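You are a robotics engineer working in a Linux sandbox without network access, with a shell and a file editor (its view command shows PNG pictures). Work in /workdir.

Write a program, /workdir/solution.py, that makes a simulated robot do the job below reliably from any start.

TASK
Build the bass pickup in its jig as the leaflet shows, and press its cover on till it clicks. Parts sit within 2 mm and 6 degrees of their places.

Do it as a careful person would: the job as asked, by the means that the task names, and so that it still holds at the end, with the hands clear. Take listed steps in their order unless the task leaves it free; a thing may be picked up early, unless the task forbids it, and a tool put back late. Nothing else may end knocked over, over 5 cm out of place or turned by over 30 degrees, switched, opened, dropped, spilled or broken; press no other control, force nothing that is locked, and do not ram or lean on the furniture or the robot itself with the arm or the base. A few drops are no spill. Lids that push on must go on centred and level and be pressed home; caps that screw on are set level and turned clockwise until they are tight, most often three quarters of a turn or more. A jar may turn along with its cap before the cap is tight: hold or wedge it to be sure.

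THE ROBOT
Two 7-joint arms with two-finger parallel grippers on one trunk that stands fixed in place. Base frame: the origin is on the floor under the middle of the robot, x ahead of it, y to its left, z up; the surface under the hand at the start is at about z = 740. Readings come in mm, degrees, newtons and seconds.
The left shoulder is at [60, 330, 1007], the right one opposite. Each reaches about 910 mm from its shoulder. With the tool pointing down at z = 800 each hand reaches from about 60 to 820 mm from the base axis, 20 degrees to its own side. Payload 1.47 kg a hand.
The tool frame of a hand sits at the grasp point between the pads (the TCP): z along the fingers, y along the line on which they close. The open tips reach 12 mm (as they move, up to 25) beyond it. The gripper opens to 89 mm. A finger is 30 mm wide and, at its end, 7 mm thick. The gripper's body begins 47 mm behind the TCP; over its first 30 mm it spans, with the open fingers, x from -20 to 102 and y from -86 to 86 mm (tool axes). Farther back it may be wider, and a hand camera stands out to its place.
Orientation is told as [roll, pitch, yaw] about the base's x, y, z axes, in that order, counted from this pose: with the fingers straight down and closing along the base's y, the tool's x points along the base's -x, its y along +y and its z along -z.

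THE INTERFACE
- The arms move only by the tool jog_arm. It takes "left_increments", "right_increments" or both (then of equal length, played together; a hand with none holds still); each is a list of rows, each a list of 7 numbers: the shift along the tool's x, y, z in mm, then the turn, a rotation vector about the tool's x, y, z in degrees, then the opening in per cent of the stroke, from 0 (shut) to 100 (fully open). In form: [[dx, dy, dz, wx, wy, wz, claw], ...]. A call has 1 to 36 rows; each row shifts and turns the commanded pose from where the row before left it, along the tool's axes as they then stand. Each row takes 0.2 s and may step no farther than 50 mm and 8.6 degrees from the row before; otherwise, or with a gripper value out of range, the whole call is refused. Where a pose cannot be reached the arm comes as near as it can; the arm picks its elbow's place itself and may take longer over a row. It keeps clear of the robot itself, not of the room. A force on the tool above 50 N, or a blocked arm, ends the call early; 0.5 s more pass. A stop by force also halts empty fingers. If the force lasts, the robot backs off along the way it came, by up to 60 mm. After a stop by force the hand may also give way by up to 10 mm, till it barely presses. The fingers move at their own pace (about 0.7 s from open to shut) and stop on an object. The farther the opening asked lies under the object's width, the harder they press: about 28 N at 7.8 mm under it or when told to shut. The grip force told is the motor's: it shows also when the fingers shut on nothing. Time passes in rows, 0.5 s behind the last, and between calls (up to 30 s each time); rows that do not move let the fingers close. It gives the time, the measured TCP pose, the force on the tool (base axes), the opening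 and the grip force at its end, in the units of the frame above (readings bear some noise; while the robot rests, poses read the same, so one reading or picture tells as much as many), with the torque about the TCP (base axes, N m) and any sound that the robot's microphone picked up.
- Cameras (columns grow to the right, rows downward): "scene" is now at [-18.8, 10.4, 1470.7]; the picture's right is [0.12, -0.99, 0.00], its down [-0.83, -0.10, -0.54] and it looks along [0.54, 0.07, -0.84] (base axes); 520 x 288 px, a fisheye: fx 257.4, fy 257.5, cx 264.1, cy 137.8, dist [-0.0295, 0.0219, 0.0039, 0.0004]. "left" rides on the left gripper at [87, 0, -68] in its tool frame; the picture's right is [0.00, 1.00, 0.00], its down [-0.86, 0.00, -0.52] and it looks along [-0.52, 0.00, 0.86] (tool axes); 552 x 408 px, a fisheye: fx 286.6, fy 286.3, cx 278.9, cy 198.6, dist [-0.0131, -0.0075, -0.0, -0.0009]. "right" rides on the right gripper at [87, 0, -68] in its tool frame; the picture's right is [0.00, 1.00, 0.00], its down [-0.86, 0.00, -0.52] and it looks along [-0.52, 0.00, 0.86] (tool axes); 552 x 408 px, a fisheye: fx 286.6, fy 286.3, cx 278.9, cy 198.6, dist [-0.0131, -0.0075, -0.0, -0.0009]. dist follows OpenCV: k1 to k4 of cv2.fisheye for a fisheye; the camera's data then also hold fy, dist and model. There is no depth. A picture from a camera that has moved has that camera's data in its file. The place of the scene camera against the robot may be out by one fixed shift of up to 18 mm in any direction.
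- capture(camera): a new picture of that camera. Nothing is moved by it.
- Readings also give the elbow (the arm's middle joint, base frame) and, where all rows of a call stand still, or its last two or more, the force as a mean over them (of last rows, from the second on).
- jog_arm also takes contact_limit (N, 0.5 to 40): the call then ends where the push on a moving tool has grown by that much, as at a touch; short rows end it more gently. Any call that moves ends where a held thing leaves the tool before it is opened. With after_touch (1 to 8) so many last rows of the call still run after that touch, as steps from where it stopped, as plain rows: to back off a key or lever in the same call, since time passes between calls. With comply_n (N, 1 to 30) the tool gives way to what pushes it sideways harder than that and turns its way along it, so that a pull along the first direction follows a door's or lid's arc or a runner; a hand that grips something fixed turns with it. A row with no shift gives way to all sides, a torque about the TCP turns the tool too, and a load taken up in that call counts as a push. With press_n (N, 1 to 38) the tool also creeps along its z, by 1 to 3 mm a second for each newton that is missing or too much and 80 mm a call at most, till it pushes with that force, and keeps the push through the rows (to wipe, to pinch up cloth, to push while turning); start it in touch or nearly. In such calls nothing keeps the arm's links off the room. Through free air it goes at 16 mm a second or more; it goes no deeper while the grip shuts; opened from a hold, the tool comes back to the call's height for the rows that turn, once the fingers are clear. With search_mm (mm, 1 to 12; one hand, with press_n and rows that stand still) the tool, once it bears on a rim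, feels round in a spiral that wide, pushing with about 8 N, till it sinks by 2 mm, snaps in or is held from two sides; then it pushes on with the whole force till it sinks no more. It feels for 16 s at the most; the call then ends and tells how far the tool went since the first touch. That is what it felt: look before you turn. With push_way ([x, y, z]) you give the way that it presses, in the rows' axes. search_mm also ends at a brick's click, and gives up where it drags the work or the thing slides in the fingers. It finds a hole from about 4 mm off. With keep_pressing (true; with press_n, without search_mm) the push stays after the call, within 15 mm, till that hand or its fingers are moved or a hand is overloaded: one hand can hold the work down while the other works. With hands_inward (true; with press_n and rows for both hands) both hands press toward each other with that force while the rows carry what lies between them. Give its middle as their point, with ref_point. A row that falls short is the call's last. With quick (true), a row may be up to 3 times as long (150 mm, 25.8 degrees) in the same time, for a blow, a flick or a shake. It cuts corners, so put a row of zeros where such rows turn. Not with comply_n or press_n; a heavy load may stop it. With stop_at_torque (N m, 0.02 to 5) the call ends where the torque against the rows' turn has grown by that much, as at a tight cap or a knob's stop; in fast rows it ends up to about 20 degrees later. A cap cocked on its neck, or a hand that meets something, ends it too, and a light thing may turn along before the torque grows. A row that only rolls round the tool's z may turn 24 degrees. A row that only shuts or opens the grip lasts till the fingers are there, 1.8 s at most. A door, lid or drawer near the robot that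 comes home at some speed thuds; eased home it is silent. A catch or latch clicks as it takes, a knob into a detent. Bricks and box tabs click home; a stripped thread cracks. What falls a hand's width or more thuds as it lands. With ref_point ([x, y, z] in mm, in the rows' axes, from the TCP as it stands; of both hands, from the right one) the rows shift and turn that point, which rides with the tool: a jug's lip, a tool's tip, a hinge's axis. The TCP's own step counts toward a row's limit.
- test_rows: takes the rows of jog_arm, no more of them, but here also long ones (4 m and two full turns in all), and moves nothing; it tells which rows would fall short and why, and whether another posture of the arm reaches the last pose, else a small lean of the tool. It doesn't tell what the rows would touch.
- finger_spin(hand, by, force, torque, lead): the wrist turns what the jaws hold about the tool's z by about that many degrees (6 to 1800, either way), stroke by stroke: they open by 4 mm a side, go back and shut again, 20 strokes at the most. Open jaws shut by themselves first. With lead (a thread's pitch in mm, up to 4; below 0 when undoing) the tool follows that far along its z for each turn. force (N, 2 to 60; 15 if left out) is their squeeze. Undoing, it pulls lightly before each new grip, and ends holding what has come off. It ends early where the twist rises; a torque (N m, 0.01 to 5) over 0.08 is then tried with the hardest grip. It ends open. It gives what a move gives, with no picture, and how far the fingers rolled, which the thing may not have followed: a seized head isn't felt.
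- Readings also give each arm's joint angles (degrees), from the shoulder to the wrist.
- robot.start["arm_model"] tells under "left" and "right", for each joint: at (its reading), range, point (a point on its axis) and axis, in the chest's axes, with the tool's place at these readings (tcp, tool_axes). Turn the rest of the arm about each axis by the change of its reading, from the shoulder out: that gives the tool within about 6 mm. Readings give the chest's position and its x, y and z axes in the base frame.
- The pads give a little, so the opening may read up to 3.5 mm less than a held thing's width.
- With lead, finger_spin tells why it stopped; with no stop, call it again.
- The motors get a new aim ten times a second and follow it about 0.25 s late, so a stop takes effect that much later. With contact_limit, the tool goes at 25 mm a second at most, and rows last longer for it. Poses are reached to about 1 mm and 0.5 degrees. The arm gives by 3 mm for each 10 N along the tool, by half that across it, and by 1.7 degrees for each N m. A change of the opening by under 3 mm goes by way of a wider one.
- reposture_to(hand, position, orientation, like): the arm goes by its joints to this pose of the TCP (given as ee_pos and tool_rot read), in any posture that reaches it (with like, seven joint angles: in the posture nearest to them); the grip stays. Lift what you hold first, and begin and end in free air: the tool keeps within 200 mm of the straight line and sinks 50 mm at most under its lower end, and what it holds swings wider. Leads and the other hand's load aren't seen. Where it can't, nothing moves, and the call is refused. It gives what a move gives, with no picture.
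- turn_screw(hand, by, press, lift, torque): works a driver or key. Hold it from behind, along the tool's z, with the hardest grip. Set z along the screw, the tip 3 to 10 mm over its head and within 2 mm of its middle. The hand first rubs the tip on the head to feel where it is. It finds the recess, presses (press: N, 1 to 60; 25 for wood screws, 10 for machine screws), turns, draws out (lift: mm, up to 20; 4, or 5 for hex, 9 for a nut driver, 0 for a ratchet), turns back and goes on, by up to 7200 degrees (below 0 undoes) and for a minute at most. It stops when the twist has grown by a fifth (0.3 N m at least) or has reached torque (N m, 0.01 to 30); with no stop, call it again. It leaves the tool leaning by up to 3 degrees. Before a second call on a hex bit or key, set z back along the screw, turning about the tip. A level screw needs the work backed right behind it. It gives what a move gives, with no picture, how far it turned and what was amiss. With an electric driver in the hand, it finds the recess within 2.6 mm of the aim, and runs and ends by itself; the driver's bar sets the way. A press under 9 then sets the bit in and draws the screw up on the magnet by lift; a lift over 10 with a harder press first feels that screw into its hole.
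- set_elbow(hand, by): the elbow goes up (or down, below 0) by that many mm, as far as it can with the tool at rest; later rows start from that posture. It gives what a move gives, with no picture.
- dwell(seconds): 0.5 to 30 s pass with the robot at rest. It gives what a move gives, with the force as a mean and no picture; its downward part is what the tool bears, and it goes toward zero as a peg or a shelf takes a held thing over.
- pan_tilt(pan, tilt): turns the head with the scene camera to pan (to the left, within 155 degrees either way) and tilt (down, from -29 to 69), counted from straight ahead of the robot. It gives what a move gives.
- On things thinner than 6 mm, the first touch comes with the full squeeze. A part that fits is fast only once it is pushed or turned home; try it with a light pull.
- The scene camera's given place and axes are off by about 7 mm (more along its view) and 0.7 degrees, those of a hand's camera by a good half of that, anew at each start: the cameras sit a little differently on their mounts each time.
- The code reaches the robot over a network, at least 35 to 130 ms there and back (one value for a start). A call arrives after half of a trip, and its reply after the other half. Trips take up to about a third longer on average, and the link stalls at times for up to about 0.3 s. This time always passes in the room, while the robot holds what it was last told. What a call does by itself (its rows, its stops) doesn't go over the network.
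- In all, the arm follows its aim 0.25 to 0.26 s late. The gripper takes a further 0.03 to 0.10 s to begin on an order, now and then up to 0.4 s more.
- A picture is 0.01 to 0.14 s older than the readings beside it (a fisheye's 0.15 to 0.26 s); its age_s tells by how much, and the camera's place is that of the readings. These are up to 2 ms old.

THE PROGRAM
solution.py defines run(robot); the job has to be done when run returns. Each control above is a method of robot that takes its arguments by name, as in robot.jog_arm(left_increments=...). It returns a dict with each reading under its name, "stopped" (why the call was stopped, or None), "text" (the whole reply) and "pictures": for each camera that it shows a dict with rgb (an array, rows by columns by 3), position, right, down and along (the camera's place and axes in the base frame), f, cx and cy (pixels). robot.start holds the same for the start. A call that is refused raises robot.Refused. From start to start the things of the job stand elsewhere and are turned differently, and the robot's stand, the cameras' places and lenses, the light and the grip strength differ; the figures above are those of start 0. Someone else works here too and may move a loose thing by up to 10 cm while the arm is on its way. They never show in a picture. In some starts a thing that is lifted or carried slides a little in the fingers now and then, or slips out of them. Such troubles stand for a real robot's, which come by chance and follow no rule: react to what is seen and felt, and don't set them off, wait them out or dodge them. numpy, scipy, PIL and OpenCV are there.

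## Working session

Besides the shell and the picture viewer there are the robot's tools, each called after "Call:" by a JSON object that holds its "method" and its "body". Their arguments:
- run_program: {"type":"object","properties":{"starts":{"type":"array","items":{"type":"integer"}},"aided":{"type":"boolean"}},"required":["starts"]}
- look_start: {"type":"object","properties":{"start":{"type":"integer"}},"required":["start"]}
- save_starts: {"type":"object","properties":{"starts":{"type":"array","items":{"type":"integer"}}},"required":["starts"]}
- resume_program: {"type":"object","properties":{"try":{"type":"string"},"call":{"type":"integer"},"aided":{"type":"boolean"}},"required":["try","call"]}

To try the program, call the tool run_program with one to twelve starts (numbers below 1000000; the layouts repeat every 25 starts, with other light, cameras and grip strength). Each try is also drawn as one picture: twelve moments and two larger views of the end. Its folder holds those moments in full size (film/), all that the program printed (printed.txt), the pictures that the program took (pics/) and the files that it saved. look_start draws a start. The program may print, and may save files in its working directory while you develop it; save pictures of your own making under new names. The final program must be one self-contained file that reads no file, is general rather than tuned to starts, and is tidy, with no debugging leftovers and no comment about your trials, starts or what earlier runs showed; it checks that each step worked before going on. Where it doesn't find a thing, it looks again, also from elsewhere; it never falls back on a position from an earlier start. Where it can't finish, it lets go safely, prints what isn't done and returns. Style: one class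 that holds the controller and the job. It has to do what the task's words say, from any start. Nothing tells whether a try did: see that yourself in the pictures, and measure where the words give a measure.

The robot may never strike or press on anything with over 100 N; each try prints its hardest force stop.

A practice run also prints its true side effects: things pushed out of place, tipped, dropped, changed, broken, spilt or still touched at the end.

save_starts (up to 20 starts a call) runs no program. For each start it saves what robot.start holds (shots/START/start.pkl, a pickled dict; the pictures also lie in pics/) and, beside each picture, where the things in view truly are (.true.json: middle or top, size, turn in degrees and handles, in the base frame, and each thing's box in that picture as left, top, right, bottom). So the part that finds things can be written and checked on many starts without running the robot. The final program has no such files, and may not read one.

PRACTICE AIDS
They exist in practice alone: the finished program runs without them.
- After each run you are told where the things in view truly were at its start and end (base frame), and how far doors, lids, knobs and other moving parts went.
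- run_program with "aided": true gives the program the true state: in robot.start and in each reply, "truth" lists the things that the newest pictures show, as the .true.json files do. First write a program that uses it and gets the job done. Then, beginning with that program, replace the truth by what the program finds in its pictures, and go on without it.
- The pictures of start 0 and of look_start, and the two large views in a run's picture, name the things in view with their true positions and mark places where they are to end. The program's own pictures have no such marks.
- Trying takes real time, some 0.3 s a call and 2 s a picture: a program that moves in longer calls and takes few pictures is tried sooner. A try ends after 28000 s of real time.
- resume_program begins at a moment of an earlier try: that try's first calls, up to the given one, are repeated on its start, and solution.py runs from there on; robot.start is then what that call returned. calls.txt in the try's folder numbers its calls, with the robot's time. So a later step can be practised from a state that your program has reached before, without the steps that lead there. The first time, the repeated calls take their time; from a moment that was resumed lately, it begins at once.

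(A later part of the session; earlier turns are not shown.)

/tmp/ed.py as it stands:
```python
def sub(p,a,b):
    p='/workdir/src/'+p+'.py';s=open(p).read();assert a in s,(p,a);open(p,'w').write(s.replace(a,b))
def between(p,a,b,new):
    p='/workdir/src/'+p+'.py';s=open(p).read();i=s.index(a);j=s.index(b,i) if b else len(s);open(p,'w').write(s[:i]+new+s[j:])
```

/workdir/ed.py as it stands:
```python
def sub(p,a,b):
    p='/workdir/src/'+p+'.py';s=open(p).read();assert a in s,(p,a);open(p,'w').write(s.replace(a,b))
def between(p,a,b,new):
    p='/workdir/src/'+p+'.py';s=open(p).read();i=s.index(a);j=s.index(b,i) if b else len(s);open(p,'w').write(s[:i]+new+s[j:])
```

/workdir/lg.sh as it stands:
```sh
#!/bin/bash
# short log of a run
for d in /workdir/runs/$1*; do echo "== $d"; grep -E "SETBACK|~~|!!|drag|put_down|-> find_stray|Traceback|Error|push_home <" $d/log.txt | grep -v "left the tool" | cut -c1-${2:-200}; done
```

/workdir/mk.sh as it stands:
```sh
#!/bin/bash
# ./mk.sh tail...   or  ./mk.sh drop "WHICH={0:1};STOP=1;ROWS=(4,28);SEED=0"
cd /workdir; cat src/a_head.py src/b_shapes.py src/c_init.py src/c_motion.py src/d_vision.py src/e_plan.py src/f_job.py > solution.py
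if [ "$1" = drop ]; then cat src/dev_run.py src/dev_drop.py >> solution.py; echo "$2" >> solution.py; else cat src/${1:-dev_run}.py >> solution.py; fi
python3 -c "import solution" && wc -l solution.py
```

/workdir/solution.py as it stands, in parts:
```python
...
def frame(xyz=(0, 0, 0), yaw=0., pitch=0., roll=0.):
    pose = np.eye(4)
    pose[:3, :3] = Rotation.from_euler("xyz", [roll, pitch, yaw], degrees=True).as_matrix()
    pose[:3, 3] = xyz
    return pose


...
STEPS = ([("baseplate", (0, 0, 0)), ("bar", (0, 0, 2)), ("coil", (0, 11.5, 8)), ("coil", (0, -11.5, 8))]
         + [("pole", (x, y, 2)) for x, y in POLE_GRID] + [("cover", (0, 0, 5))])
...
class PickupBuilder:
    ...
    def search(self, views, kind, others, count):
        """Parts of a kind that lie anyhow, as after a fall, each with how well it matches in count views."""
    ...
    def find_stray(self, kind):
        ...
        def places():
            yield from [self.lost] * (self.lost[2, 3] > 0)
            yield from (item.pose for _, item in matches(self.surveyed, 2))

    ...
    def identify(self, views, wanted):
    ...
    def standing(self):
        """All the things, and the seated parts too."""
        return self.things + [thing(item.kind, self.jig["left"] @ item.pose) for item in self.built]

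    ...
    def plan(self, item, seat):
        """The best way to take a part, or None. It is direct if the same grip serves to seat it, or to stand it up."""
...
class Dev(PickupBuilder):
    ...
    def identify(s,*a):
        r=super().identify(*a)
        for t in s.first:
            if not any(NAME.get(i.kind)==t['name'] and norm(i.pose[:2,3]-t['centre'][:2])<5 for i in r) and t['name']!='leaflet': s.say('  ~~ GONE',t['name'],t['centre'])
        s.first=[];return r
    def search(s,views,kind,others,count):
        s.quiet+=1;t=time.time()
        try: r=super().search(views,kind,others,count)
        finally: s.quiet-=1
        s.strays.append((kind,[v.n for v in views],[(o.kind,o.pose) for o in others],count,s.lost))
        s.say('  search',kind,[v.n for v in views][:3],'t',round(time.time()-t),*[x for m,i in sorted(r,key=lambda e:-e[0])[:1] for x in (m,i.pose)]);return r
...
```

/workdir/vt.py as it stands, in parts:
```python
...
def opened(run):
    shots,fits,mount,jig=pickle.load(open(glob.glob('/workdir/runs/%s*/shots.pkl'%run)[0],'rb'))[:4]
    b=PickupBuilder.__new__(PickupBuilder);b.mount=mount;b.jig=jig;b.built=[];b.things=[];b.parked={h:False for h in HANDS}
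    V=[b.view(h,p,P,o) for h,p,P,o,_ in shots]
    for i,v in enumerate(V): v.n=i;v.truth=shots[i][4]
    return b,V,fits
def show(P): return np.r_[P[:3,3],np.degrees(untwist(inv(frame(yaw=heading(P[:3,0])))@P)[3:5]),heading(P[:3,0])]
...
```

Call:
{"method": "run_program", "body": {"starts": [25,26,27,29,30,31], "aided": true}}

```text
start 25: the program ran to its end; ended at 331 s after 230 calls; force stops 0; side effects: none; picture: runs/025_start25/film.png
truly, at the start (base frame, mm): pickup baseplate middle [588.0, 238.0, 750.0], turned -102.0 degrees; ferrite bar middle [541.0, 103.0, 757.0], turned -97.0 degrees; wound coil middle [603.0, 36.0, 746.0], turned -95.0 degrees; wound coil middle [699.0, 322.0, 746.0], turned 147.0 degrees; pole piece middle [491.0, 215.0, 752.0], turned 129.0 degrees; pole piece middle [683.0, 192.0, 752.0], turned 156.0 degrees; pole piece middle [575.0, -75.0, 752.0], turned 37.0 degrees; pole piece middle [759.0, 115.0, 752.0], turned -86.0 degrees; pole piece middle [503.0, -90.0, 752.0], turned 81.0 degrees; pole piece middle [671.0, 261.0, 752.0], turned 5.0 degrees; pole piece middle [558.0, -3.0, 752.0], turned 38.0 degrees; pole piece middle [592.0, 159.0, 752.0], turned 63.0 degrees; pickup cover middle [531.0, -176.0, 750.0], turned 173.0 degrees; magnet rest middle [541.0, 103.0, 747.0], turned -97.0 degrees; pole holder middle [685.0, -130.0, 747.0], turned -90.0 degrees
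truly, at the end (base frame, mm): pickup baseplate middle [675.0, 60.0, 769.0], turned 90.0 degrees; ferrite bar middle [675.0, 60.0, 764.0], turned -90.0 degrees; wound coil middle [603.0, 36.0, 746.0], turned -95.0 degrees; wound coil middle [699.0, 322.0, 746.0], turned 147.0 degrees; pole piece middle [491.0, 215.0, 752.0], turned 129.0 degrees; pole piece middle [683.0, 192.0, 752.0], turned 156.0 degrees; pole piece middle [575.0, -75.0, 752.0], turned 37.0 degrees; pole piece middle [759.0, 115.0, 752.0], turned -86.0 degrees; pole piece middle [503.0, -90.0, 752.0], turned 81.0 degrees; pole piece middle [671.0, 261.0, 752.0], turned 5.0 degrees; pole piece middle [558.0, -3.0, 752.0], turned 38.0 degrees; pole piece middle [592.0, 159.0, 752.0], turned 63.0 degrees; pickup cover middle [531.0, -176.0, 750.0], turned 173.0 degrees; magnet rest middle [541.0, 103.0, 747.0], turned -97.0 degrees; leaflet middle [923.0, 93.0, 873.0], turned -84.0 degrees; pole holder middle [685.0, -130.0, 747.0], turned -90.0 degrees
Setback: the baseplate slipped out of the fingers
Setback: the bar slipped out of the fingers
EXC TypeError("can't multiply sequence by non-int of type 'numpy.bool'")
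built 1 robot time 331.0 real 339

start 26: the program ran to its end; ended at 236 s after 153 calls; force stops 0; side effects: none; picture: runs/025_start26/film.png
truly, at the start (base frame, mm): pickup baseplate middle [536.0, 199.0, 750.0], turned -108.0 degrees; ferrite bar middle [515.0, -15.0, 757.0], turned -90.0 degrees; wound coil middle [599.0, 104.0, 746.0], turned 18.0 degrees; wound coil middle [702.0, 105.0, 746.0], turned -91.0 degrees; pole piece middle [691.0, -394.0, 752.0], turned -159.0 degrees; pole piece middle [726.0, -375.0, 752.0], turned -150.0 degrees; pole piece middle [766.0, -276.0, 752.0], turned 74.0 degrees; pole piece middle [606.0, -268.0, 752.0], turned -78.0 degrees; pole piece middle [600.0, 43.0, 752.0], turned 117.0 degrees; pole piece middle [766.0, -186.0, 752.0], turned -128.0 degrees; pole piece middle [747.0, -72.0, 752.0], turned -82.0 degrees; pole piece middle [505.0, -360.0, 752.0], turned -45.0 degrees; pickup cover middle [515.0, -147.0, 750.0], turned -14.0 degrees; magnet rest middle [515.0, -15.0, 747.0], turned -90.0 degrees; pole holder middle [685.0, -230.0, 747.0], turned -90.0 degrees
truly, at the end (base frame, mm): pickup baseplate middle [675.0, -40.0, 770.0], turned -90.0 degrees; ferrite bar middle [515.0, -15.0, 757.0], turned -90.0 degrees; wound coil middle [599.0, 104.0, 746.0], turned 18.0 degrees; wound coil middle [702.0, 105.0, 746.0], turned -91.0 degrees; pole piece middle [691.0, -394.0, 752.0], turned -159.0 degrees; pole piece middle [726.0, -375.0, 752.0], turned -150.0 degrees; pole piece middle [766.0, -276.0, 752.0], turned 74.0 degrees; pole piece middle [606.0, -268.0, 752.0], turned -78.0 degrees; pole piece middle [600.0, 43.0, 752.0], turned 117.0 degrees; pole piece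 middle [766.0, -186.0, 752.0], turned -128.0 degrees; pole piece middle [747.0, -72.0, 752.0], turned -82.0 degrees; pole piece middle [505.0, -360.0, 752.0], turned -45.0 degrees; pickup cover middle [515.0, -147.0, 750.0], turned -14.0 degrees; pole holder middle [685.0, -230.0, 747.0], turned -90.0 degrees; magnet rest middle [515.0, -15.0, 747.0], turned -90.0 degrees; leaflet middle [940.0, -86.0, 873.0], turned -78.0 degrees
Setback: the baseplate slipped out of the fingers
EXC TypeError("can't multiply sequence by non-int of type 'numpy.bool'")
built 0 robot time 235.8 real 253

start 27: the program ran to its end; ended at 236 s after 151 calls; force stops 0; side effects: none; picture: runs/025_start27/film.png
truly, at the start (base frame, mm): pickup baseplate middle [446.0, 225.0, 751.0], turned -139.0 degrees; ferrite bar middle [459.0, 71.0, 757.0], turned -105.0 degrees; wound coil middle [621.0, 312.0, 746.0], turned 33.0 degrees; wound coil middle [636.0, 205.0, 746.0], turned 55.0 degrees; pole piece middle [509.0, -151.0, 752.0], turned -92.0 degrees; pole piece middle [421.0, -22.0, 752.0], turned 12.0 degrees; pole piece middle [642.0, -77.0, 752.0], turned 169.0 degrees; pole piece middle [675.0, 88.0, 752.0], turned 153.0 degrees; pole piece middle [366.0, 147.0, 752.0], turned -79.0 degrees; pole piece middle [749.0, -172.0, 752.0], turned -42.0 degrees; pole piece middle [457.0, -48.0, 752.0], turned 25.0 degrees; pole piece middle [616.0, -239.0, 752.0], turned 37.0 degrees; pickup cover middle [416.0, -166.0, 750.0], turned -46.0 degrees; pole holder middle [585.0, -130.0, 747.0], turned -90.0 degrees; magnet rest middle [459.0, 71.0, 747.0], turned -105.0 degrees; leaflet middle [836.0, 94.0, 873.0], turned -97.0 degrees
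truly, at the end (base frame, mm): pickup baseplate middle [488.0, 157.0, 762.0], turned 137.0 degrees; ferrite bar middle [459.0, 71.0, 757.0], turned -105.0 degrees; wound coil middle [621.0, 312.0, 746.0], turned 33.0 degrees; wound coil middle [636.0, 205.0, 746.0], turned 55.0 degrees; pole piece middle [509.0, -151.0, 752.0], turned -92.0 degrees; pole piece middle [421.0, -22.0, 752.0], turned 12.0 degrees; pole piece middle [642.0, -77.0, 752.0], turned 169.0 degrees; pole piece middle [675.0, 88.0, 752.0], turned 153.0 degrees; pole piece middle [366.0, 147.0, 752.0], turned -79.0 degrees; pole piece middle [749.0, -172.0, 752.0], turned -42.0 degrees; pole piece middle [457.0, -48.0, 752.0], turned 25.0 degrees; pole piece middle [616.0, -239.0, 752.0], turned 37.0 degrees; pickup cover middle [416.0, -166.0, 750.0], turned -46.0 degrees; magnet rest middle [459.0, 71.0, 747.0], turned -105.0 degrees; leaflet middle [836.0, 94.0, 873.0], turned -97.0 degrees; pole holder middle [585.0, -130.0, 747.0], turned -90.0 degrees
Setback: the baseplate slipped out of the fingers
EXC TypeError("can't multiply sequence by non-int of type 'numpy.bool'")
built 0 robot time 235.5 real 275

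start 29: the program ran to its end; ended at 283 s after 191 calls; force stops 0; side effects: none; picture: runs/025_start29/film.png
truly, at the start (base frame, mm): pickup baseplate middle [508.0, 157.0, 751.0], turned -170.0 degrees; ferrite bar middle [517.0, -23.0, 757.0], turned -96.0 degrees; wound coil middle [617.0, 221.0, 746.0], turned 131.0 degrees; wound coil middle [740.0, 186.0, 746.0], turned -146.0 degrees; pole piece middle [587.0, 18.0, 752.0], turned 63.0 degrees; pole piece middle [592.0, 111.0, 752.0], turned -75.0 degrees; pole piece middle [602.0, -303.0, 752.0], turned -123.0 degrees; pole piece middle [632.0, -303.0, 752.0], turned 95.0 degrees; pole piece middle [496.0, 67.0, 752.0], turned 124.0 degrees; pole piece middle [582.0, -264.0, 752.0], turned 27.0 degrees; pole piece middle [521.0, -222.0, 752.0], turned -114.0 degrees; pole piece middle [451.0, -79.0, 752.0], turned 68.0 degrees; pickup cover middle [570.0, -142.0, 750.0], turned -143.0 degrees; magnet rest middle [517.0, -23.0, 747.0], turned -96.0 degrees; pole holder middle [685.0, -180.0, 747.0], turned -90.0 degrees
truly, at the end (base frame, mm): pickup baseplate middle [594.0, 82.0, 763.0], turned -116.0 degrees; ferrite bar middle [517.0, -23.0, 757.0], turned -96.0 degrees; wound coil middle [617.0, 221.0, 746.0], turned 131.0 degrees; wound coil middle [740.0, 186.0, 746.0], turned -146.0 degrees; pole piece middle [587.0, 18.0, 752.0], turned 63.0 degrees; pole piece middle [579.0, 121.0, 745.0], turned -124.0 degrees; pole piece middle [602.0, -303.0, 752.0], turned -123.0 degrees; pole piece middle [632.0, -303.0, 752.0], turned 95.0 degrees; pole piece middle [496.0, 67.0, 752.0], turned 124.0 degrees; pole piece middle [582.0, -264.0, 752.0], turned 27.0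 degrees; pole piece middle [521.0, -222.0, 752.0], turned -114.0 degrees; pole piece middle [451.0, -79.0, 752.0], turned 68.0 degrees; pickup cover middle [570.0, -142.0, 750.0], turned -143.0 degrees; pole holder middle [685.0, -180.0, 747.0], turned -90.0 degrees; magnet rest middle [517.0, -23.0, 747.0], turned -96.0 degrees; leaflet middle [939.0, -4.0, 873.0], turned -77.0 degrees
Setback: the baseplate slipped out of the fingers
Setback: the baseplate slipped out of the fingers
EXC TypeError("can't multiply sequence by non-int of type 'numpy.bool'")
built 0 robot time 282.8 real 310

start 30: the program ran to its end; ended at 219 s after 151 calls; force stops 0; side effects: none; picture: runs/025_start30/film.png
truly, at the start (base frame, mm): pickup baseplate middle [461.0, 280.0, 750.0], turned 66.0 degrees; ferrite bar middle [464.0, 36.0, 757.0], turned -89.0 degrees; wound coil middle [546.0, 7.0, 746.0], turned 101.0 degrees; wound coil middle [515.0, 171.0, 746.0], turned 153.0 degrees; pole piece middle [551.0, -90.0, 752.0], turned 75.0 degrees; pole piece middle [444.0, -73.0, 752.0], turned -171.0 degrees; pole piece middle [531.0, -118.0, 752.0], turned -20.0 degrees; pole piece middle [615.0, -241.0, 752.0], turned -62.0 degrees; pole piece middle [505.0, 115.0, 752.0], turned 55.0 degrees; pole piece middle [742.0, -193.0, 752.0], turned 35.0 degrees; pole piece middle [706.0, -99.0, 752.0], turned 30.0 degrees; pole piece middle [670.0, -227.0, 752.0], turned 21.0 degrees; pickup cover middle [542.0, -229.0, 750.0], turned -93.0 degrees; magnet rest middle [464.0, 36.0, 747.0], turned -89.0 degrees; pole holder middle [635.0, -130.0, 747.0], turned -90.0 degrees
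truly, at the end (base frame, mm): pickup baseplate middle [564.0, 138.0, 771.0], turned -34.0 degrees; ferrite bar middle [464.0, 36.0, 757.0], turned -89.0 degrees; wound coil middle [546.0, 7.0, 746.0], turned 101.0 degrees; wound coil middle [515.0, 171.0, 746.0], turned 153.0 degrees; pole piece middle [551.0, -90.0, 752.0], turned 75.0 degrees; pole piece middle [444.0, -73.0, 752.0], turned -171.0 degrees; pole piece middle [531.0, -118.0, 752.0], turned -20.0 degrees; pole piece middle [615.0, -241.0, 752.0], turned -62.0 degrees; pole piece middle [505.0, 115.0, 752.0], turned 55.0 degrees; pole piece middle [742.0, -193.0, 752.0], turned 35.0 degrees; pole piece middle [706.0, -99.0, 752.0], turned 30.0 degrees; pole piece middle [670.0, -227.0, 752.0], turned 21.0 degrees; pickup cover middle [542.0, -229.0, 750.0], turned -93.0 degrees; magnet rest middle [464.0, 36.0, 747.0], turned -89.0 degrees; leaflet middle [894.0, 13.0, 873.0], turned -91.0 degrees; pole holder middle [635.0, -130.0, 747.0], turned -90.0 degrees
Setback: the baseplate slipped out of the fingers
EXC TypeError("can't multiply sequence by non-int of type 'numpy.bool'")
built 0 robot time 219.0 real 259

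start 31: the program ran to its end; ended at 322 s after 225 calls; force stops 0; side effects: none; picture: runs/025_start31/film.png
truly, at the start (base frame, mm): pickup baseplate middle [615.0, 140.0, 751.0], turned -7.0 degrees; ferrite bar middle [508.0, 78.0, 757.0], turned -109.0 degrees; wound coil middle [433.0, -33.0, 746.0], turned 90.0 degrees; wound coil middle [478.0, 182.0, 746.0], turned -157.0 degrees; pole piece middle [732.0, -7.0, 752.0], turned -39.0 degrees; pole piece middle [728.0, -163.0, 752.0], turned -136.0 degrees; pole piece middle [741.0, -55.0, 752.0], turned -85.0 degrees; pole piece middle [541.0, -60.0, 752.0], turned -109.0 degrees; pole piece middle [733.0, 31.0, 752.0], turned -101.0 degrees; pole piece middle [738.0, -117.0, 752.0], turned -11.0 degrees; pole piece middle [740.0, -316.0, 752.0], turned -132.0 degrees; pickup cover middle [520.0, -129.0, 750.0], turned -158.0 degrees; magnet rest middle [508.0, 78.0, 747.0], turned -109.0 degrees; pole holder middle [635.0, -180.0, 747.0], turned -90.0 degrees
truly, at the end (base frame, mm): pickup baseplate middle [625.0, 10.0, 769.0], turned -90.0 degrees; ferrite bar middle [626.0, 10.0, 764.0], turned -90.0 degrees; wound coil middle [433.0, -33.0, 746.0], turned 90.0 degrees; wound coil middle [478.0, 182.0, 746.0], turned -157.0 degrees; pole piece middle [732.0, -7.0, 752.0], turned -39.0 degrees; pole piece middle [728.0, -163.0, 752.0], turned -136.0 degrees; pole piece middle [741.0, -55.0, 752.0], turned -85.0 degrees; pole piece middle [541.0, -60.0, 752.0], turned -109.0 degrees; pole piece middle [733.0, 31.0, 752.0], turned -101.0 degrees; pole piece middle [738.0, -117.0, 752.0], turned -11.0 degrees; pole piece middle [676.0, 39.0, 752.0], turned 25.0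 degrees; pole piece middle [740.0, -316.0, 752.0], turned -132.0 degrees; pickup cover middle [520.0, -129.0, 750.0], turned -158.0 degrees; magnet rest middle [508.0, 78.0, 747.0], turned -109.0 degrees; leaflet middle [875.0, -60.0, 873.0], turned -92.0 degrees; pole holder middle [635.0, -180.0, 747.0], turned -90.0 degrees
Setback: the baseplate slipped out of the fingers
Setback: the bar slipped out of the fingers
EXC TypeError("can't multiply sequence by non-int of type 'numpy.bool'")
built 1 robot time 321.7 real 350
```

```bash
cd /workdir; cat > t.py <<'EOF'
from ed import *
sub('e_plan',"            yield from [self.lost] * (self.lost[2, 3] > 0)\n","            if self.lost[2, 3] > 0:\n                yield self.lost\n")
EOF
python3 t.py; ./mk.sh drop "WHICH={0:1,1:1,2:1,3:1,4:1,5:1};STOP=6;ROWS=(4,26);SEED=0"; ./lg.sh 025 170; python3 -m pyflakes solution.py 2>/dev/null | head; nproc
cat > t2.py <<'EOF'
from vt import *
b,V,F=opened('025_start29')
b.todo=list(STEPS);b.tries=1;b.chance=np.random.default_rng(0);b.lost=frame((594,82,800));b.surveyed=V[-16:]
b.things=b.identify(V[-16:],[k for k,_ in STEPS])
for i in b.things: print(i.kind,show(i.pose))
t=time.time()
for k in ('baseplate','fallen pole'):
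  r=sorted(b.search(V[-16:],k,b.standing(),2),key=lambda e:-e[0]);print(time.time()-t)
  for m,i in r[:4]: print(k,m,show(i.pose))
  it=r[0][1];t=time.time();p=b.plan(it,frame());print(time.time()-t,p and (p.hand,p.cost,p.direct,show(p.pose)))
print([t for t in V[-12].truth if t['tilt']>3])
EOF
python3 t2.py
```

```text
1305 solution.py
== /workdir/runs/025_start25
 146.1   ~~ SLID baseplate [ 4.29 -8.48 35.81] [597.00, 221.00, 751.00] tilt 0 open 53.50 jog_arm
 146.1   ~~ INJECT baseplate row 2 [601.3 212.5 802.6]
 148.3   ~~ NEW pickup baseplate [597.00, 221.00, 751.00] -119.00 0 jog_arm [601.1 212.5 810.1]
 148.3 SETBACK in insert the baseplate slipped out of the fingers
 257.6   ~~ SLID bar [-0.2   0.02  6.3 ] [675.00, 60.00, 764.00] tilt 0 open 15.90 jog_arm
 257.6   ~~ INJECT bar row 2 [674.9  60.5 794.5]
 259.9 SETBACK in insert the bar slipped out of the fingers
 331.0 Traceback (most recent call last):
         ~~~~~~~^^
    ~~~~~~~~~~~^^
                   ~~~~~~~~~~~~~~~^^^^^^
                 ~~~~~~^^
               ~~~~~~~~~~~~^~~~~~~~~~~~~~~~~~~~~~~
TypeError: can't multiply sequence by non-int of type 'numpy.bool'
== /workdir/runs/025_start26
 159.2   ~~ SLID baseplate [ 0.42 -0.28 10.9 ] [675.00, -40.00, 770.00] tilt 0 open 53.60 jog_arm
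 159.2   ~~ INJECT baseplate row 1 [675.2 -48.5 797.7]
 161.4 SETBACK in insert the baseplate slipped out of the fingers
 235.8 Traceback (most recent call last):
         ~~~~~~~^^
    ~~~~~~~~~~~^^
                   ~~~~~~~~~~~~~~~^^^^^^
                 ~~~~~~^^
               ~~~~~~~~~~~~^~~~~~~~~~~~~~~~~~~~~~~
TypeError: can't multiply sequence by non-int of type 'numpy.bool'
== /workdir/runs/025_start27
 157.3   ~~ SLID baseplate [-32.63  -6.13  20.61] [505.00, 149.00, 765.00] tilt 20 open 53.50 jog_arm
 157.3   ~~ INJECT baseplate row 11 [526.7 123.  802.8]
 159.9   ~~ NEW pickup baseplate [488.00, 157.00, 762.00] 137.00 15 jog_arm [526.5 123.3 811.2]
 159.9 SETBACK in insert the baseplate slipped out of the fingers
 235.5 Traceback (most recent call last):
         ~~~~~~~^^
    ~~~~~~~~~~~^^
                   ~~~~~~~~~~~~~~~^^^^^^
                 ~~~~~~^^
               ~~~~~~~~~~~~^~~~~~~~~~~~~~~~~~~~~~~
TypeError: can't multiply sequence by non-int of type 'numpy.bool'
== /workdir/runs/025_start29
 148.3   ~~ SLID baseplate [-61.42 -19.93  34.75] [522.00, 149.00, 751.00] tilt 0 open 0.00 jog_arm
 148.3   ~~ INJECT baseplate row 8 [570.1 103.3 801.3]
 150.5   ~~ NEW pickup baseplate [522.00, 149.00, 751.00] 175.00 0 jog_arm [569.5 103.8 808.7]
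 150.5 SETBACK in insert the baseplate slipped out of the fingers
 210.3   ~~ SLID baseplate [  1.26 -27.94  23.1 ] [594.00, 82.00, 763.00] tilt 21 open 0.00 jog_arm
 210.3   ~~ NEW pole piece [579.00, 121.00, 745.00] -124.00 90 jog_arm [614.8  64.2 803. ]
 210.3 SETBACK in insert the baseplate slipped out of the fingers
 211.7   ~~ NEW pickup baseplate [594.00, 82.00, 763.00] -116.00 21 jog_arm [614.9  63.7 811.1]
 282.8 Traceback (most recent call last):
         ~~~~~~~^^
    ~~~~~~~~~~~^^
                   ~~~~~~~~~~~~~~~^^^^^^
                 ~~~~~~^^
               ~~~~~~~~~~~~^~~~~~~~~~~~~~~~~~~~~~~
TypeError: can't multiply sequence by non-int of type 'numpy.bool'
== /workdir/runs/025_start30
 146.6   ~~ SLID baseplate [-20.79  -3.13  15.54] [567.00, 139.00, 771.00] tilt 10 open 53.60 jog_arm
 146.6   ~~ INJECT baseplate row 16 [578.7 122.8 802.9]
 149.2   ~~ NEW pickup baseplate [564.00, 138.00, 771.00] -34.00 10 jog_arm [579.2 122.9 811. ]
 149.2 SETBACK in insert the baseplate slipped out of the fingers
 219.0 Traceback (most recent call last):
         ~~~~~~~^^
    ~~~~~~~~~~~^^
                   ~~~~~~~~~~~~~~~^^^^^^
                 ~~~~~~^^
               ~~~~~~~~~~~~^~~~~~~~~~~~~~~~~~~~~~~
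TypeError: can't multiply sequence by non-int of type 'numpy.bool'
== /workdir/runs/025_start31
 145.2   ~~ SLID baseplate [ -6.85 -13.39  34.77] [616.00, 127.00, 751.00] tilt 0 open 53.50 jog_arm
 145.2   ~~ INJECT baseplate row 1 [617.5 111.9 802. ]
 147.7   ~~ NEW pickup baseplate [616.00, 127.00, 751.00] -14.00 0 jog_arm [617.1 111.5 810.1]
 147.7 SETBACK in insert the baseplate slipped out of the fingers
 248.8   ~~ SLID bar [-0.94 -0.56 13.29] [626.00, 10.00, 764.00] tilt 0 open 16.00 jog_arm
 248.8   ~~ INJECT bar row 0 [625.4   9.  800.5]
 250.7 SETBACK in insert the bar slipped out of the fingers
 321.7 Traceback (most recent call last):
         ~~~~~~~^^
    ~~~~~~~~~~~^^
                   ~~~~~~~~~~~~~~~^^^^^^
                 ~~~~~~^^
               ~~~~~~~~~~~~^~~~~~~~~~~~~~~~~~~~~~~
TypeError: can't multiply sequence by non-int of type 'numpy.bool'
2
jig [674.92  10.21 758.8    0.01   0.01 -90.28]
holder [ 685.05 -179.76  739.37    0.      0.     89.68]
cover [ 570.1  -141.79  739.77    0.      0.     36.54]
rest [517.4  -22.23 739.69   0.     0.    83.74]
coil [740.27 185.86 739.88   0.     0.    33.66]
coil [616.56 221.1  739.92   0.     0.   130.61]
pole [ 601.56 -303.91  739.78    0.      0.      0.04]
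pole [451.69 -78.64 739.78   0.     0.     0.02]
pole [ 631.96 -302.21  739.78    0.      0.     -0.03]
pole [ 582.2  -264.34  739.77    0.      0.      0.  ]
pole [ 521.36 -221.95  739.78    0.      0.     -0.04]
pole [495.46  66.57 739.78   0.     0.    -0.08]
pole [587.55  17.74 739.78   0.     0.     0.03]
bar [517.8  -22.56 753.88   0.     0.    83.82]
leaflet [847.96 -26.97 740.29   0.     0.   -77.33]
37.812904596328735
baseplate 0.810126582278481 [597.04  81.38 753.45 -19.77  -7.18  63.71]
baseplate 0.810126582278481 [597.03  81.39 753.45 -19.77  -7.17  63.71]
baseplate 0.810126582278481 [597.04  81.38 753.45 -19.76  -7.18  63.7 ]
baseplate 0.810126582278481 [597.04  81.38 753.45 -19.77  -7.17  63.71]
0.06661534309387207 ('right', np.float64(6.279705294787116), np.True_, array([587.24,  82.58, 779.13, 159.92,  -1.77,  63.71]))
13.824045658111572
fallen pole 0.7555555555555555 [586.01 109.37 752.37  -0.    -0.    64.03]
fallen pole 0.7555555555555555 [586.11 109.48 752.89  -0.    -0.    64.6 ]
fallen pole 0.75 [625.33  99.47 767.1   -0.     0.    63.32]
fallen pole 0.7450980392156863 [562.97  62.84 741.71  -0.    -0.    61.98]
0.03777313232421875 ('left', np.float64(51.50127418208236), False, array([ 586.01,  109.37,  778.89, -180.  ,   -0.  ,  -25.97]))
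[{'name': 'pickup baseplate', 'centre': [594.0, 82.0, 763.0], 'size': [92.0, 48.0, 21.0], 'yaw': -116.0, 'tilt': 21, 'foot_top_z': [739.0, 787.0]}, {'name': 'pole piece', 'centre': [579.0, 121.0, 745.0], 'size': [10.0, 10.0, 24.0], 'yaw': -124.0, 'tilt': 90, 'foot_top_z': [738.0, 751.0]}]
```

Call:
{"method": "run_program", "body": {"starts": [25,26,27,29,30,31], "aided": true}}

```text
start 25: the program ran to its end; ended at 1446 s after 889 calls; force stops 0; side effects: none; picture: runs/026_start25/film.png
truly, at the start (base frame, mm): pickup baseplate middle [588.0, 238.0, 750.0], turned -102.0 degrees; ferrite bar middle [541.0, 103.0, 757.0], turned -97.0 degrees; wound coil middle [603.0, 36.0, 746.0], turned -95.0 degrees; wound coil middle [699.0, 322.0, 746.0], turned 147.0 degrees; pole piece middle [491.0, 215.0, 752.0], turned 129.0 degrees; pole piece middle [683.0, 192.0, 752.0], turned 156.0 degrees; pole piece middle [575.0, -75.0, 752.0], turned 37.0 degrees; pole piece middle [759.0, 115.0, 752.0], turned -86.0 degrees; pole piece middle [503.0, -90.0, 752.0], turned 81.0 degrees; pole piece middle [671.0, 261.0, 752.0], turned 5.0 degrees; pole piece middle [558.0, -3.0, 752.0], turned 38.0 degrees; pole piece middle [592.0, 159.0, 752.0], turned 63.0 degrees; pickup cover middle [531.0, -176.0, 750.0], turned 173.0 degrees; magnet rest middle [541.0, 103.0, 747.0], turned -97.0 degrees; pole holder middle [685.0, -130.0, 747.0], turned -90.0 degrees
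truly, at the end (base frame, mm): wound coil middle [663.0, 60.0, 773.0], turned -90.0 degrees; wound coil middle [686.0, 60.0, 773.0], turned 90.0 degrees; pole piece middle [502.0, 0.0, 745.0], turned 135.0 degrees; pole piece middle [683.0, 192.0, 752.0], turned 156.0 degrees; pole piece middle [575.0, -75.0, 752.0], turned 37.0 degrees; pole piece middle [503.0, -90.0, 752.0], turned 81.0 degrees; pole piece middle [671.0, 261.0, 752.0], turned 5.0 degrees; pole piece middle [557.0, -4.0, 752.0], turned 38.0 degrees; pole piece middle [592.0, 159.0, 752.0], turned 63.0 degrees; pickup cover middle [531.0, -176.0, 750.0], turned 173.0 degrees; magnet rest middle [541.0, 103.0, 747.0], turned -97.0 degrees
Setback: the baseplate slipped out of the fingers
Setback: the bar slipped out of the fingers
Setback: the coil slipped out of the fingers
Setback: the coil slipped out of the fingers
Setback: the pole slipped out of the fingers
Setback: the fallen pole is no longer where it was
Setback: the fallen pole is no longer where it was
Setback: right hand out of reach, approached as far as the arm can
Setback: right hand out of reach, approached as far as the arm can
Setback: right hand out of reach, approached as far as the arm can
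Setback: right hand out of reach, approached as far as the arm can
Setback: right hand out of reach, approached as far as the arm can
Setback: right hand out of reach, approached as far as the arm can
Setback: right hand out of reach, approached as far as the arm can
Setback: right hand out of reach, approached as far as the arm can
built 4 robot time 1446.0 real 1372

start 26: the program ran to its end; ended at 1843 s after 932 calls; force stops 0; side effects: none; picture: runs/026_start26/film.png
truly, at the start (base frame, mm): pickup baseplate middle [536.0, 199.0, 750.0], turned -108.0 degrees; ferrite bar middle [515.0, -15.0, 757.0], turned -90.0 degrees; wound coil middle [599.0, 104.0, 746.0], turned 18.0 degrees; wound coil middle [702.0, 105.0, 746.0], turned -91.0 degrees; pole piece middle [691.0, -394.0, 752.0], turned -159.0 degrees; pole piece middle [726.0, -375.0, 752.0], turned -150.0 degrees; pole piece middle [766.0, -276.0, 752.0], turned 74.0 degrees; pole piece middle [606.0, -268.0, 752.0], turned -78.0 degrees; pole piece middle [600.0, 43.0, 752.0], turned 117.0 degrees; pole piece middle [766.0, -186.0, 752.0], turned -128.0 degrees; pole piece middle [747.0, -72.0, 752.0], turned -82.0 degrees; pole piece middle [505.0, -360.0, 752.0], turned -45.0 degrees; pickup cover middle [515.0, -147.0, 750.0], turned -14.0 degrees; magnet rest middle [515.0, -15.0, 747.0], turned -90.0 degrees; pole holder middle [685.0, -230.0, 747.0], turned -90.0 degrees
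truly, at the end (base frame, mm): pickup baseplate middle [675.0, -40.0, 769.0], turned -90.0 degrees; ferrite bar middle [675.0, -41.0, 764.0], turned -90.0 degrees; wound coil middle [620.0, 79.0, 751.0], turned -30.0 degrees; wound coil middle [702.0, 105.0, 746.0], turned -91.0 degrees; pole piece middle [691.0, -394.0, 752.0], turned -159.0 degrees; pole piece middle [726.0, -375.0, 752.0], turned -150.0 degrees; pole piece middle [766.0, -276.0, 752.0], turned 74.0 degrees; pole piece middle [606.0, -268.0, 752.0], turned -78.0 degrees; pole piece middle [600.0, 43.0, 752.0], turned 117.0 degrees; pole piece middle [766.0, -186.0, 752.0], turned -128.0 degrees; pole piece middle [747.0, -72.0, 752.0], turned -82.0 degrees; pole piece middle [505.0, -360.0, 752.0], turned -45.0 degrees; pickup cover middle [515.0, -147.0, 750.0], turned -14.0 degrees; magnet rest middle [515.0, -15.0, 747.0], turned -90.0 degrees; pole holder middle [685.0, -230.0, 747.0], turned -90.0 degrees; leaflet middle [940.0, -86.0, 873.0], turned -78.0 degrees
Setback: the baseplate slipped out of the fingers
Setback: the bar slipped out of the fingers
Setback: the coil slipped out of the fingers
Setback: the coil is no longer where it was
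Setback: the coil is no longer where it was
Setback: the coil is no longer where it was
Setback: the coil is no longer where it was
Setback: the coil is no longer where it was
built 2 robot time 1842.7 real 2096

start 27: the program ran to its end; ended at 3083 s after 1691 calls; force stops 0; side effects: none; picture: runs/026_start27/film.png
truly, at the start (base frame, mm): pickup baseplate middle [446.0, 225.0, 751.0], turned -139.0 degrees; ferrite bar middle [459.0, 71.0, 757.0], turned -105.0 degrees; wound coil middle [621.0, 312.0, 746.0], turned 33.0 degrees; wound coil middle [636.0, 205.0, 746.0], turned 55.0 degrees; pole piece middle [509.0, -151.0, 752.0], turned -92.0 degrees; pole piece middle [421.0, -22.0, 752.0], turned 12.0 degrees; pole piece middle [642.0, -77.0, 752.0], turned 169.0 degrees; pole piece middle [675.0, 88.0, 752.0], turned 153.0 degrees; pole piece middle [366.0, 147.0, 752.0], turned -79.0 degrees; pole piece middle [749.0, -172.0, 752.0], turned -42.0 degrees; pole piece middle [457.0, -48.0, 752.0], turned 25.0 degrees; pole piece middle [616.0, -239.0, 752.0], turned 37.0 degrees; pickup cover middle [416.0, -166.0, 750.0], turned -46.0 degrees; pole holder middle [585.0, -130.0, 747.0], turned -90.0 degrees; magnet rest middle [459.0, 71.0, 747.0], turned -105.0 degrees; leaflet middle [836.0, 94.0, 873.0], turned -97.0 degrees
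truly, at the end (base frame, mm): pickup baseplate middle [575.0, 61.0, 769.0], turned 90.0 degrees; wound coil middle [587.0, 61.0, 773.0], turned -90.0 degrees; wound coil middle [563.0, 61.0, 773.0], turned 90.0 degrees; pole piece middle [509.0, -151.0, 752.0], turned -92.0 degrees; pole piece middle [583.0, 6.0, 768.0], turned -10.0 degrees; pole piece middle [642.0, -77.0, 752.0], turned 169.0 degrees; pole piece middle [675.0, 88.0, 752.0], turned 153.0 degrees; pole piece middle [586.0, 89.0, 773.0], turned -101.0 degrees; pole piece middle [457.0, -48.0, 752.0], turned 25.0 degrees; pole piece middle [616.0, -239.0, 752.0], turned 37.0 degrees; pickup cover middle [416.0, -166.0, 750.0], turned -46.0 degrees; pole holder middle [585.0, -130.0, 747.0], turned -90.0 degrees; magnet rest middle [459.0, 71.0, 747.0], turned -105.0 degrees; leaflet middle [836.0, 94.0, 873.0], turned -97.0 degrees
Setback: the baseplate slipped out of the fingers
Setback: the bar slipped out of the fingers
Setback: the bar does not sit in its seat
Setback: the coil slipped out of the fingers
Setback: the coil slipped out of the fingers
Setback: the pole slipped out of the fingers
Setback: the pole slipped out of the fingers
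Setback: the fallen pole is no longer where it was
Setback: the fingers missed the pole
Setback: the fallen pole is no longer where it was
Setback: the fallen pole is no longer where it was
Setback: the fallen pole is no longer where it was
Setback: the fallen pole is no longer where it was
built 5 robot time 3083.0 real 2755

start 29: the program ran to its end; ended at 1646 s after 960 calls; force stops 0; side effects: none; picture: runs/026_start29/film.png
truly, at the start (base frame, mm): pickup baseplate middle [508.0, 157.0, 751.0], turned -170.0 degrees; ferrite bar middle [517.0, -23.0, 757.0], turned -96.0 degrees; wound coil middle [617.0, 221.0, 746.0], turned 131.0 degrees; wound coil middle [740.0, 186.0, 746.0], turned -146.0 degrees; pole piece middle [587.0, 18.0, 752.0], turned 63.0 degrees; pole piece middle [592.0, 111.0, 752.0], turned -75.0 degrees; pole piece middle [602.0, -303.0, 752.0], turned -123.0 degrees; pole piece middle [632.0, -303.0, 752.0], turned 95.0 degrees; pole piece middle [496.0, 67.0, 752.0], turned 124.0 degrees; pole piece middle [582.0, -264.0, 752.0], turned 27.0 degrees; pole piece middle [521.0, -222.0, 752.0], turned -114.0 degrees; pole piece middle [451.0, -79.0, 752.0], turned 68.0 degrees; pickup cover middle [570.0, -142.0, 750.0], turned -143.0 degrees; magnet rest middle [517.0, -23.0, 747.0], turned -96.0 degrees; pole holder middle [685.0, -180.0, 747.0], turned -90.0 degrees
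truly, at the end (base frame, mm): pickup baseplate middle [675.0, 11.0, 769.0], turned 90.0 degrees; ferrite bar middle [675.0, 10.0, 764.0], turned -90.0 degrees; wound coil middle [705.0, 11.0, 772.0], turned 90.0 degrees; wound coil middle [740.0, 186.0, 746.0], turned -146.0 degrees; pole piece middle [587.0, 18.0, 752.0], turned 63.0 degrees; pole piece middle [592.0, 111.0, 752.0], turned -75.0 degrees; pole piece middle [602.0, -303.0, 752.0], turned -123.0 degrees; pole piece middle [632.0, -303.0, 752.0], turned 95.0 degrees; pole piece middle [496.0, 67.0, 752.0], turned 124.0 degrees; pole piece middle [582.0, -264.0, 752.0], turned 27.0 degrees; pole piece middle [521.0, -222.0, 752.0], turned -114.0 degrees; pole piece middle [451.0, -79.0, 752.0], turned 68.0 degrees; pickup cover middle [570.0, -142.0, 750.0], turned -143.0 degrees; magnet rest middle [517.0, -23.0, 747.0], turned -96.0 degrees; pole holder middle [685.0, -180.0, 747.0], turned -90.0 degrees; leaflet middle [939.0, -4.0, 873.0], turned -77.0 degrees
Setback: the baseplate slipped out of the fingers
Setback: the bar slipped out of the fingers
Setback: the coil slipped out of the fingers
Setback: the coil does not sit in its seat
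Setback: the coil does not sit in its seat
Setback: the coil does not sit in its seat
Setback: the coil does not sit in its seat
Setback: the coil does not sit in its seat
Setback: the coil does not sit in its seat
built 2 robot time 1645.7 real 1604

start 30: the program ran to its end; ended at 3014 s after 1737 calls; force stops 0; side effects: none; picture: runs/026_start30/film.png
truly, at the start (base frame, mm): pickup baseplate middle [461.0, 280.0, 750.0], turned 66.0 degrees; ferrite bar middle [464.0, 36.0, 757.0], turned -89.0 degrees; wound coil middle [546.0, 7.0, 746.0], turned 101.0 degrees; wound coil middle [515.0, 171.0, 746.0], turned 153.0 degrees; pole piece middle [551.0, -90.0, 752.0], turned 75.0 degrees; pole piece middle [444.0, -73.0, 752.0], turned -171.0 degrees; pole piece middle [531.0, -118.0, 752.0], turned -20.0 degrees; pole piece middle [615.0, -241.0, 752.0], turned -62.0 degrees; pole piece middle [505.0, 115.0, 752.0], turned 55.0 degrees; pole piece middle [742.0, -193.0, 752.0], turned 35.0 degrees; pole piece middle [706.0, -99.0, 752.0], turned 30.0 degrees; pole piece middle [670.0, -227.0, 752.0], turned 21.0 degrees; pickup cover middle [542.0, -229.0, 750.0], turned -93.0 degrees; magnet rest middle [464.0, 36.0, 747.0], turned -89.0 degrees; pole holder middle [635.0, -130.0, 747.0], turned -90.0 degrees
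truly, at the end (base frame, mm): pickup baseplate middle [625.0, 61.0, 769.0], turned -90.0 degrees; wound coil middle [613.0, 60.0, 773.0], turned 90.0 degrees; wound coil middle [636.0, 61.0, 773.0], turned -90.0 degrees; pole piece middle [551.0, -90.0, 752.0], turned 75.0 degrees; pole piece middle [638.0, -2.0, 767.0], turned 0.0 degrees; pole piece middle [531.0, -118.0, 752.0], turned -20.0 degrees; pole piece middle [615.0, -241.0, 752.0], turned -62.0 degrees; pole piece middle [635.0, 89.0, 773.0], turned 57.0 degrees; pole piece middle [706.0, -99.0, 752.0], turned 30.0 degrees; pole piece middle [670.0, -227.0, 752.0], turned 21.0 degrees; pickup cover middle [542.0, -229.0, 750.0], turned -93.0 degrees; magnet rest middle [464.0, 36.0, 747.0], turned -89.0 degrees; pole holder middle [635.0, -130.0, 747.0], turned -90.0 degrees; leaflet middle [894.0, 13.0, 873.0], turned -91.0 degrees; tuning machine middle [705.0, -574.0, 758.0], turned -90.0 degrees
Setback: the baseplate slipped out of the fingers
Setback: the bar slipped out of the fingers
Setback: the coil slipped out of the fingers
Setback: the coil slipped out of the fingers
Setback: the pole slipped out of the fingers
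Setback: the fallen pole is no longer where it was
Setback: the fallen pole is out of the fingers' reach
Setback: the fallen pole is no longer where it was
Setback: the fallen pole is no longer where it was
Setback: the pole slipped out of the fingers
Setback: the fallen pole is no longer where it was
Setback: the fallen pole is no longer where it was
Setback: the fallen pole is no longer where it was
built 5 robot time 3013.4 real 2825

start 31: the program ran to its end; ended at 1436 s after 834 calls; force stops 0; side effects: none; picture: runs/026_start31/film.png
truly, at the start (base frame, mm): pickup baseplate middle [615.0, 140.0, 751.0], turned -7.0 degrees; ferrite bar middle [508.0, 78.0, 757.0], turned -109.0 degrees; wound coil middle [433.0, -33.0, 746.0], turned 90.0 degrees; wound coil middle [478.0, 182.0, 746.0], turned -157.0 degrees; pole piece middle [732.0, -7.0, 752.0], turned -39.0 degrees; pole piece middle [728.0, -163.0, 752.0], turned -136.0 degrees; pole piece middle [741.0, -55.0, 752.0], turned -85.0 degrees; pole piece middle [541.0, -60.0, 752.0], turned -109.0 degrees; pole piece middle [733.0, 31.0, 752.0], turned -101.0 degrees; pole piece middle [738.0, -117.0, 752.0], turned -11.0 degrees; pole piece middle [740.0, -316.0, 752.0], turned -132.0 degrees; pickup cover middle [520.0, -129.0, 750.0], turned -158.0 degrees; magnet rest middle [508.0, 78.0, 747.0], turned -109.0 degrees; pole holder middle [635.0, -180.0, 747.0], turned -90.0 degrees
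truly, at the end (base frame, mm): pickup baseplate middle [625.0, 10.0, 769.0], turned -90.0 degrees; ferrite bar middle [624.0, 10.0, 764.0], turned -90.0 degrees; wound coil middle [433.0, -33.0, 746.0], turned 90.0 degrees; wound coil middle [478.0, 182.0, 746.0], turned -157.0 degrees; pole piece middle [732.0, -7.0, 752.0], turned -39.0 degrees; pole piece middle [728.0, -163.0, 752.0], turned -136.0 degrees; pole piece middle [741.0, -55.0, 752.0], turned -85.0 degrees; pole piece middle [541.0, -60.0, 752.0], turned -109.0 degrees; pole piece middle [733.0, 31.0, 752.0], turned -101.0 degrees; pole piece middle [738.0, -117.0, 752.0], turned -11.0 degrees; pole piece middle [676.0, 39.0, 752.0], turned 25.0 degrees; pickup cover middle [520.0, -129.0, 750.0], turned -158.0 degrees; magnet rest middle [508.0, 78.0, 747.0], turned -109.0 degrees; pole holder middle [635.0, -180.0, 747.0], turned -90.0 degrees; leaflet middle [875.0, -60.0, 873.0], turned -92.0 degrees
Setback: the baseplate slipped out of the fingers
Setback: the bar slipped out of the fingers
Setback: the bar does not sit in its seat
Setback: the bar does not sit in its seat
Setback: the bar does not sit in its seat
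Setback: the bar does not sit in its seat
Setback: the bar is no longer where it was
Setback: the bar does not sit in its seat
built 1 robot time 1436.0 real 1468
```

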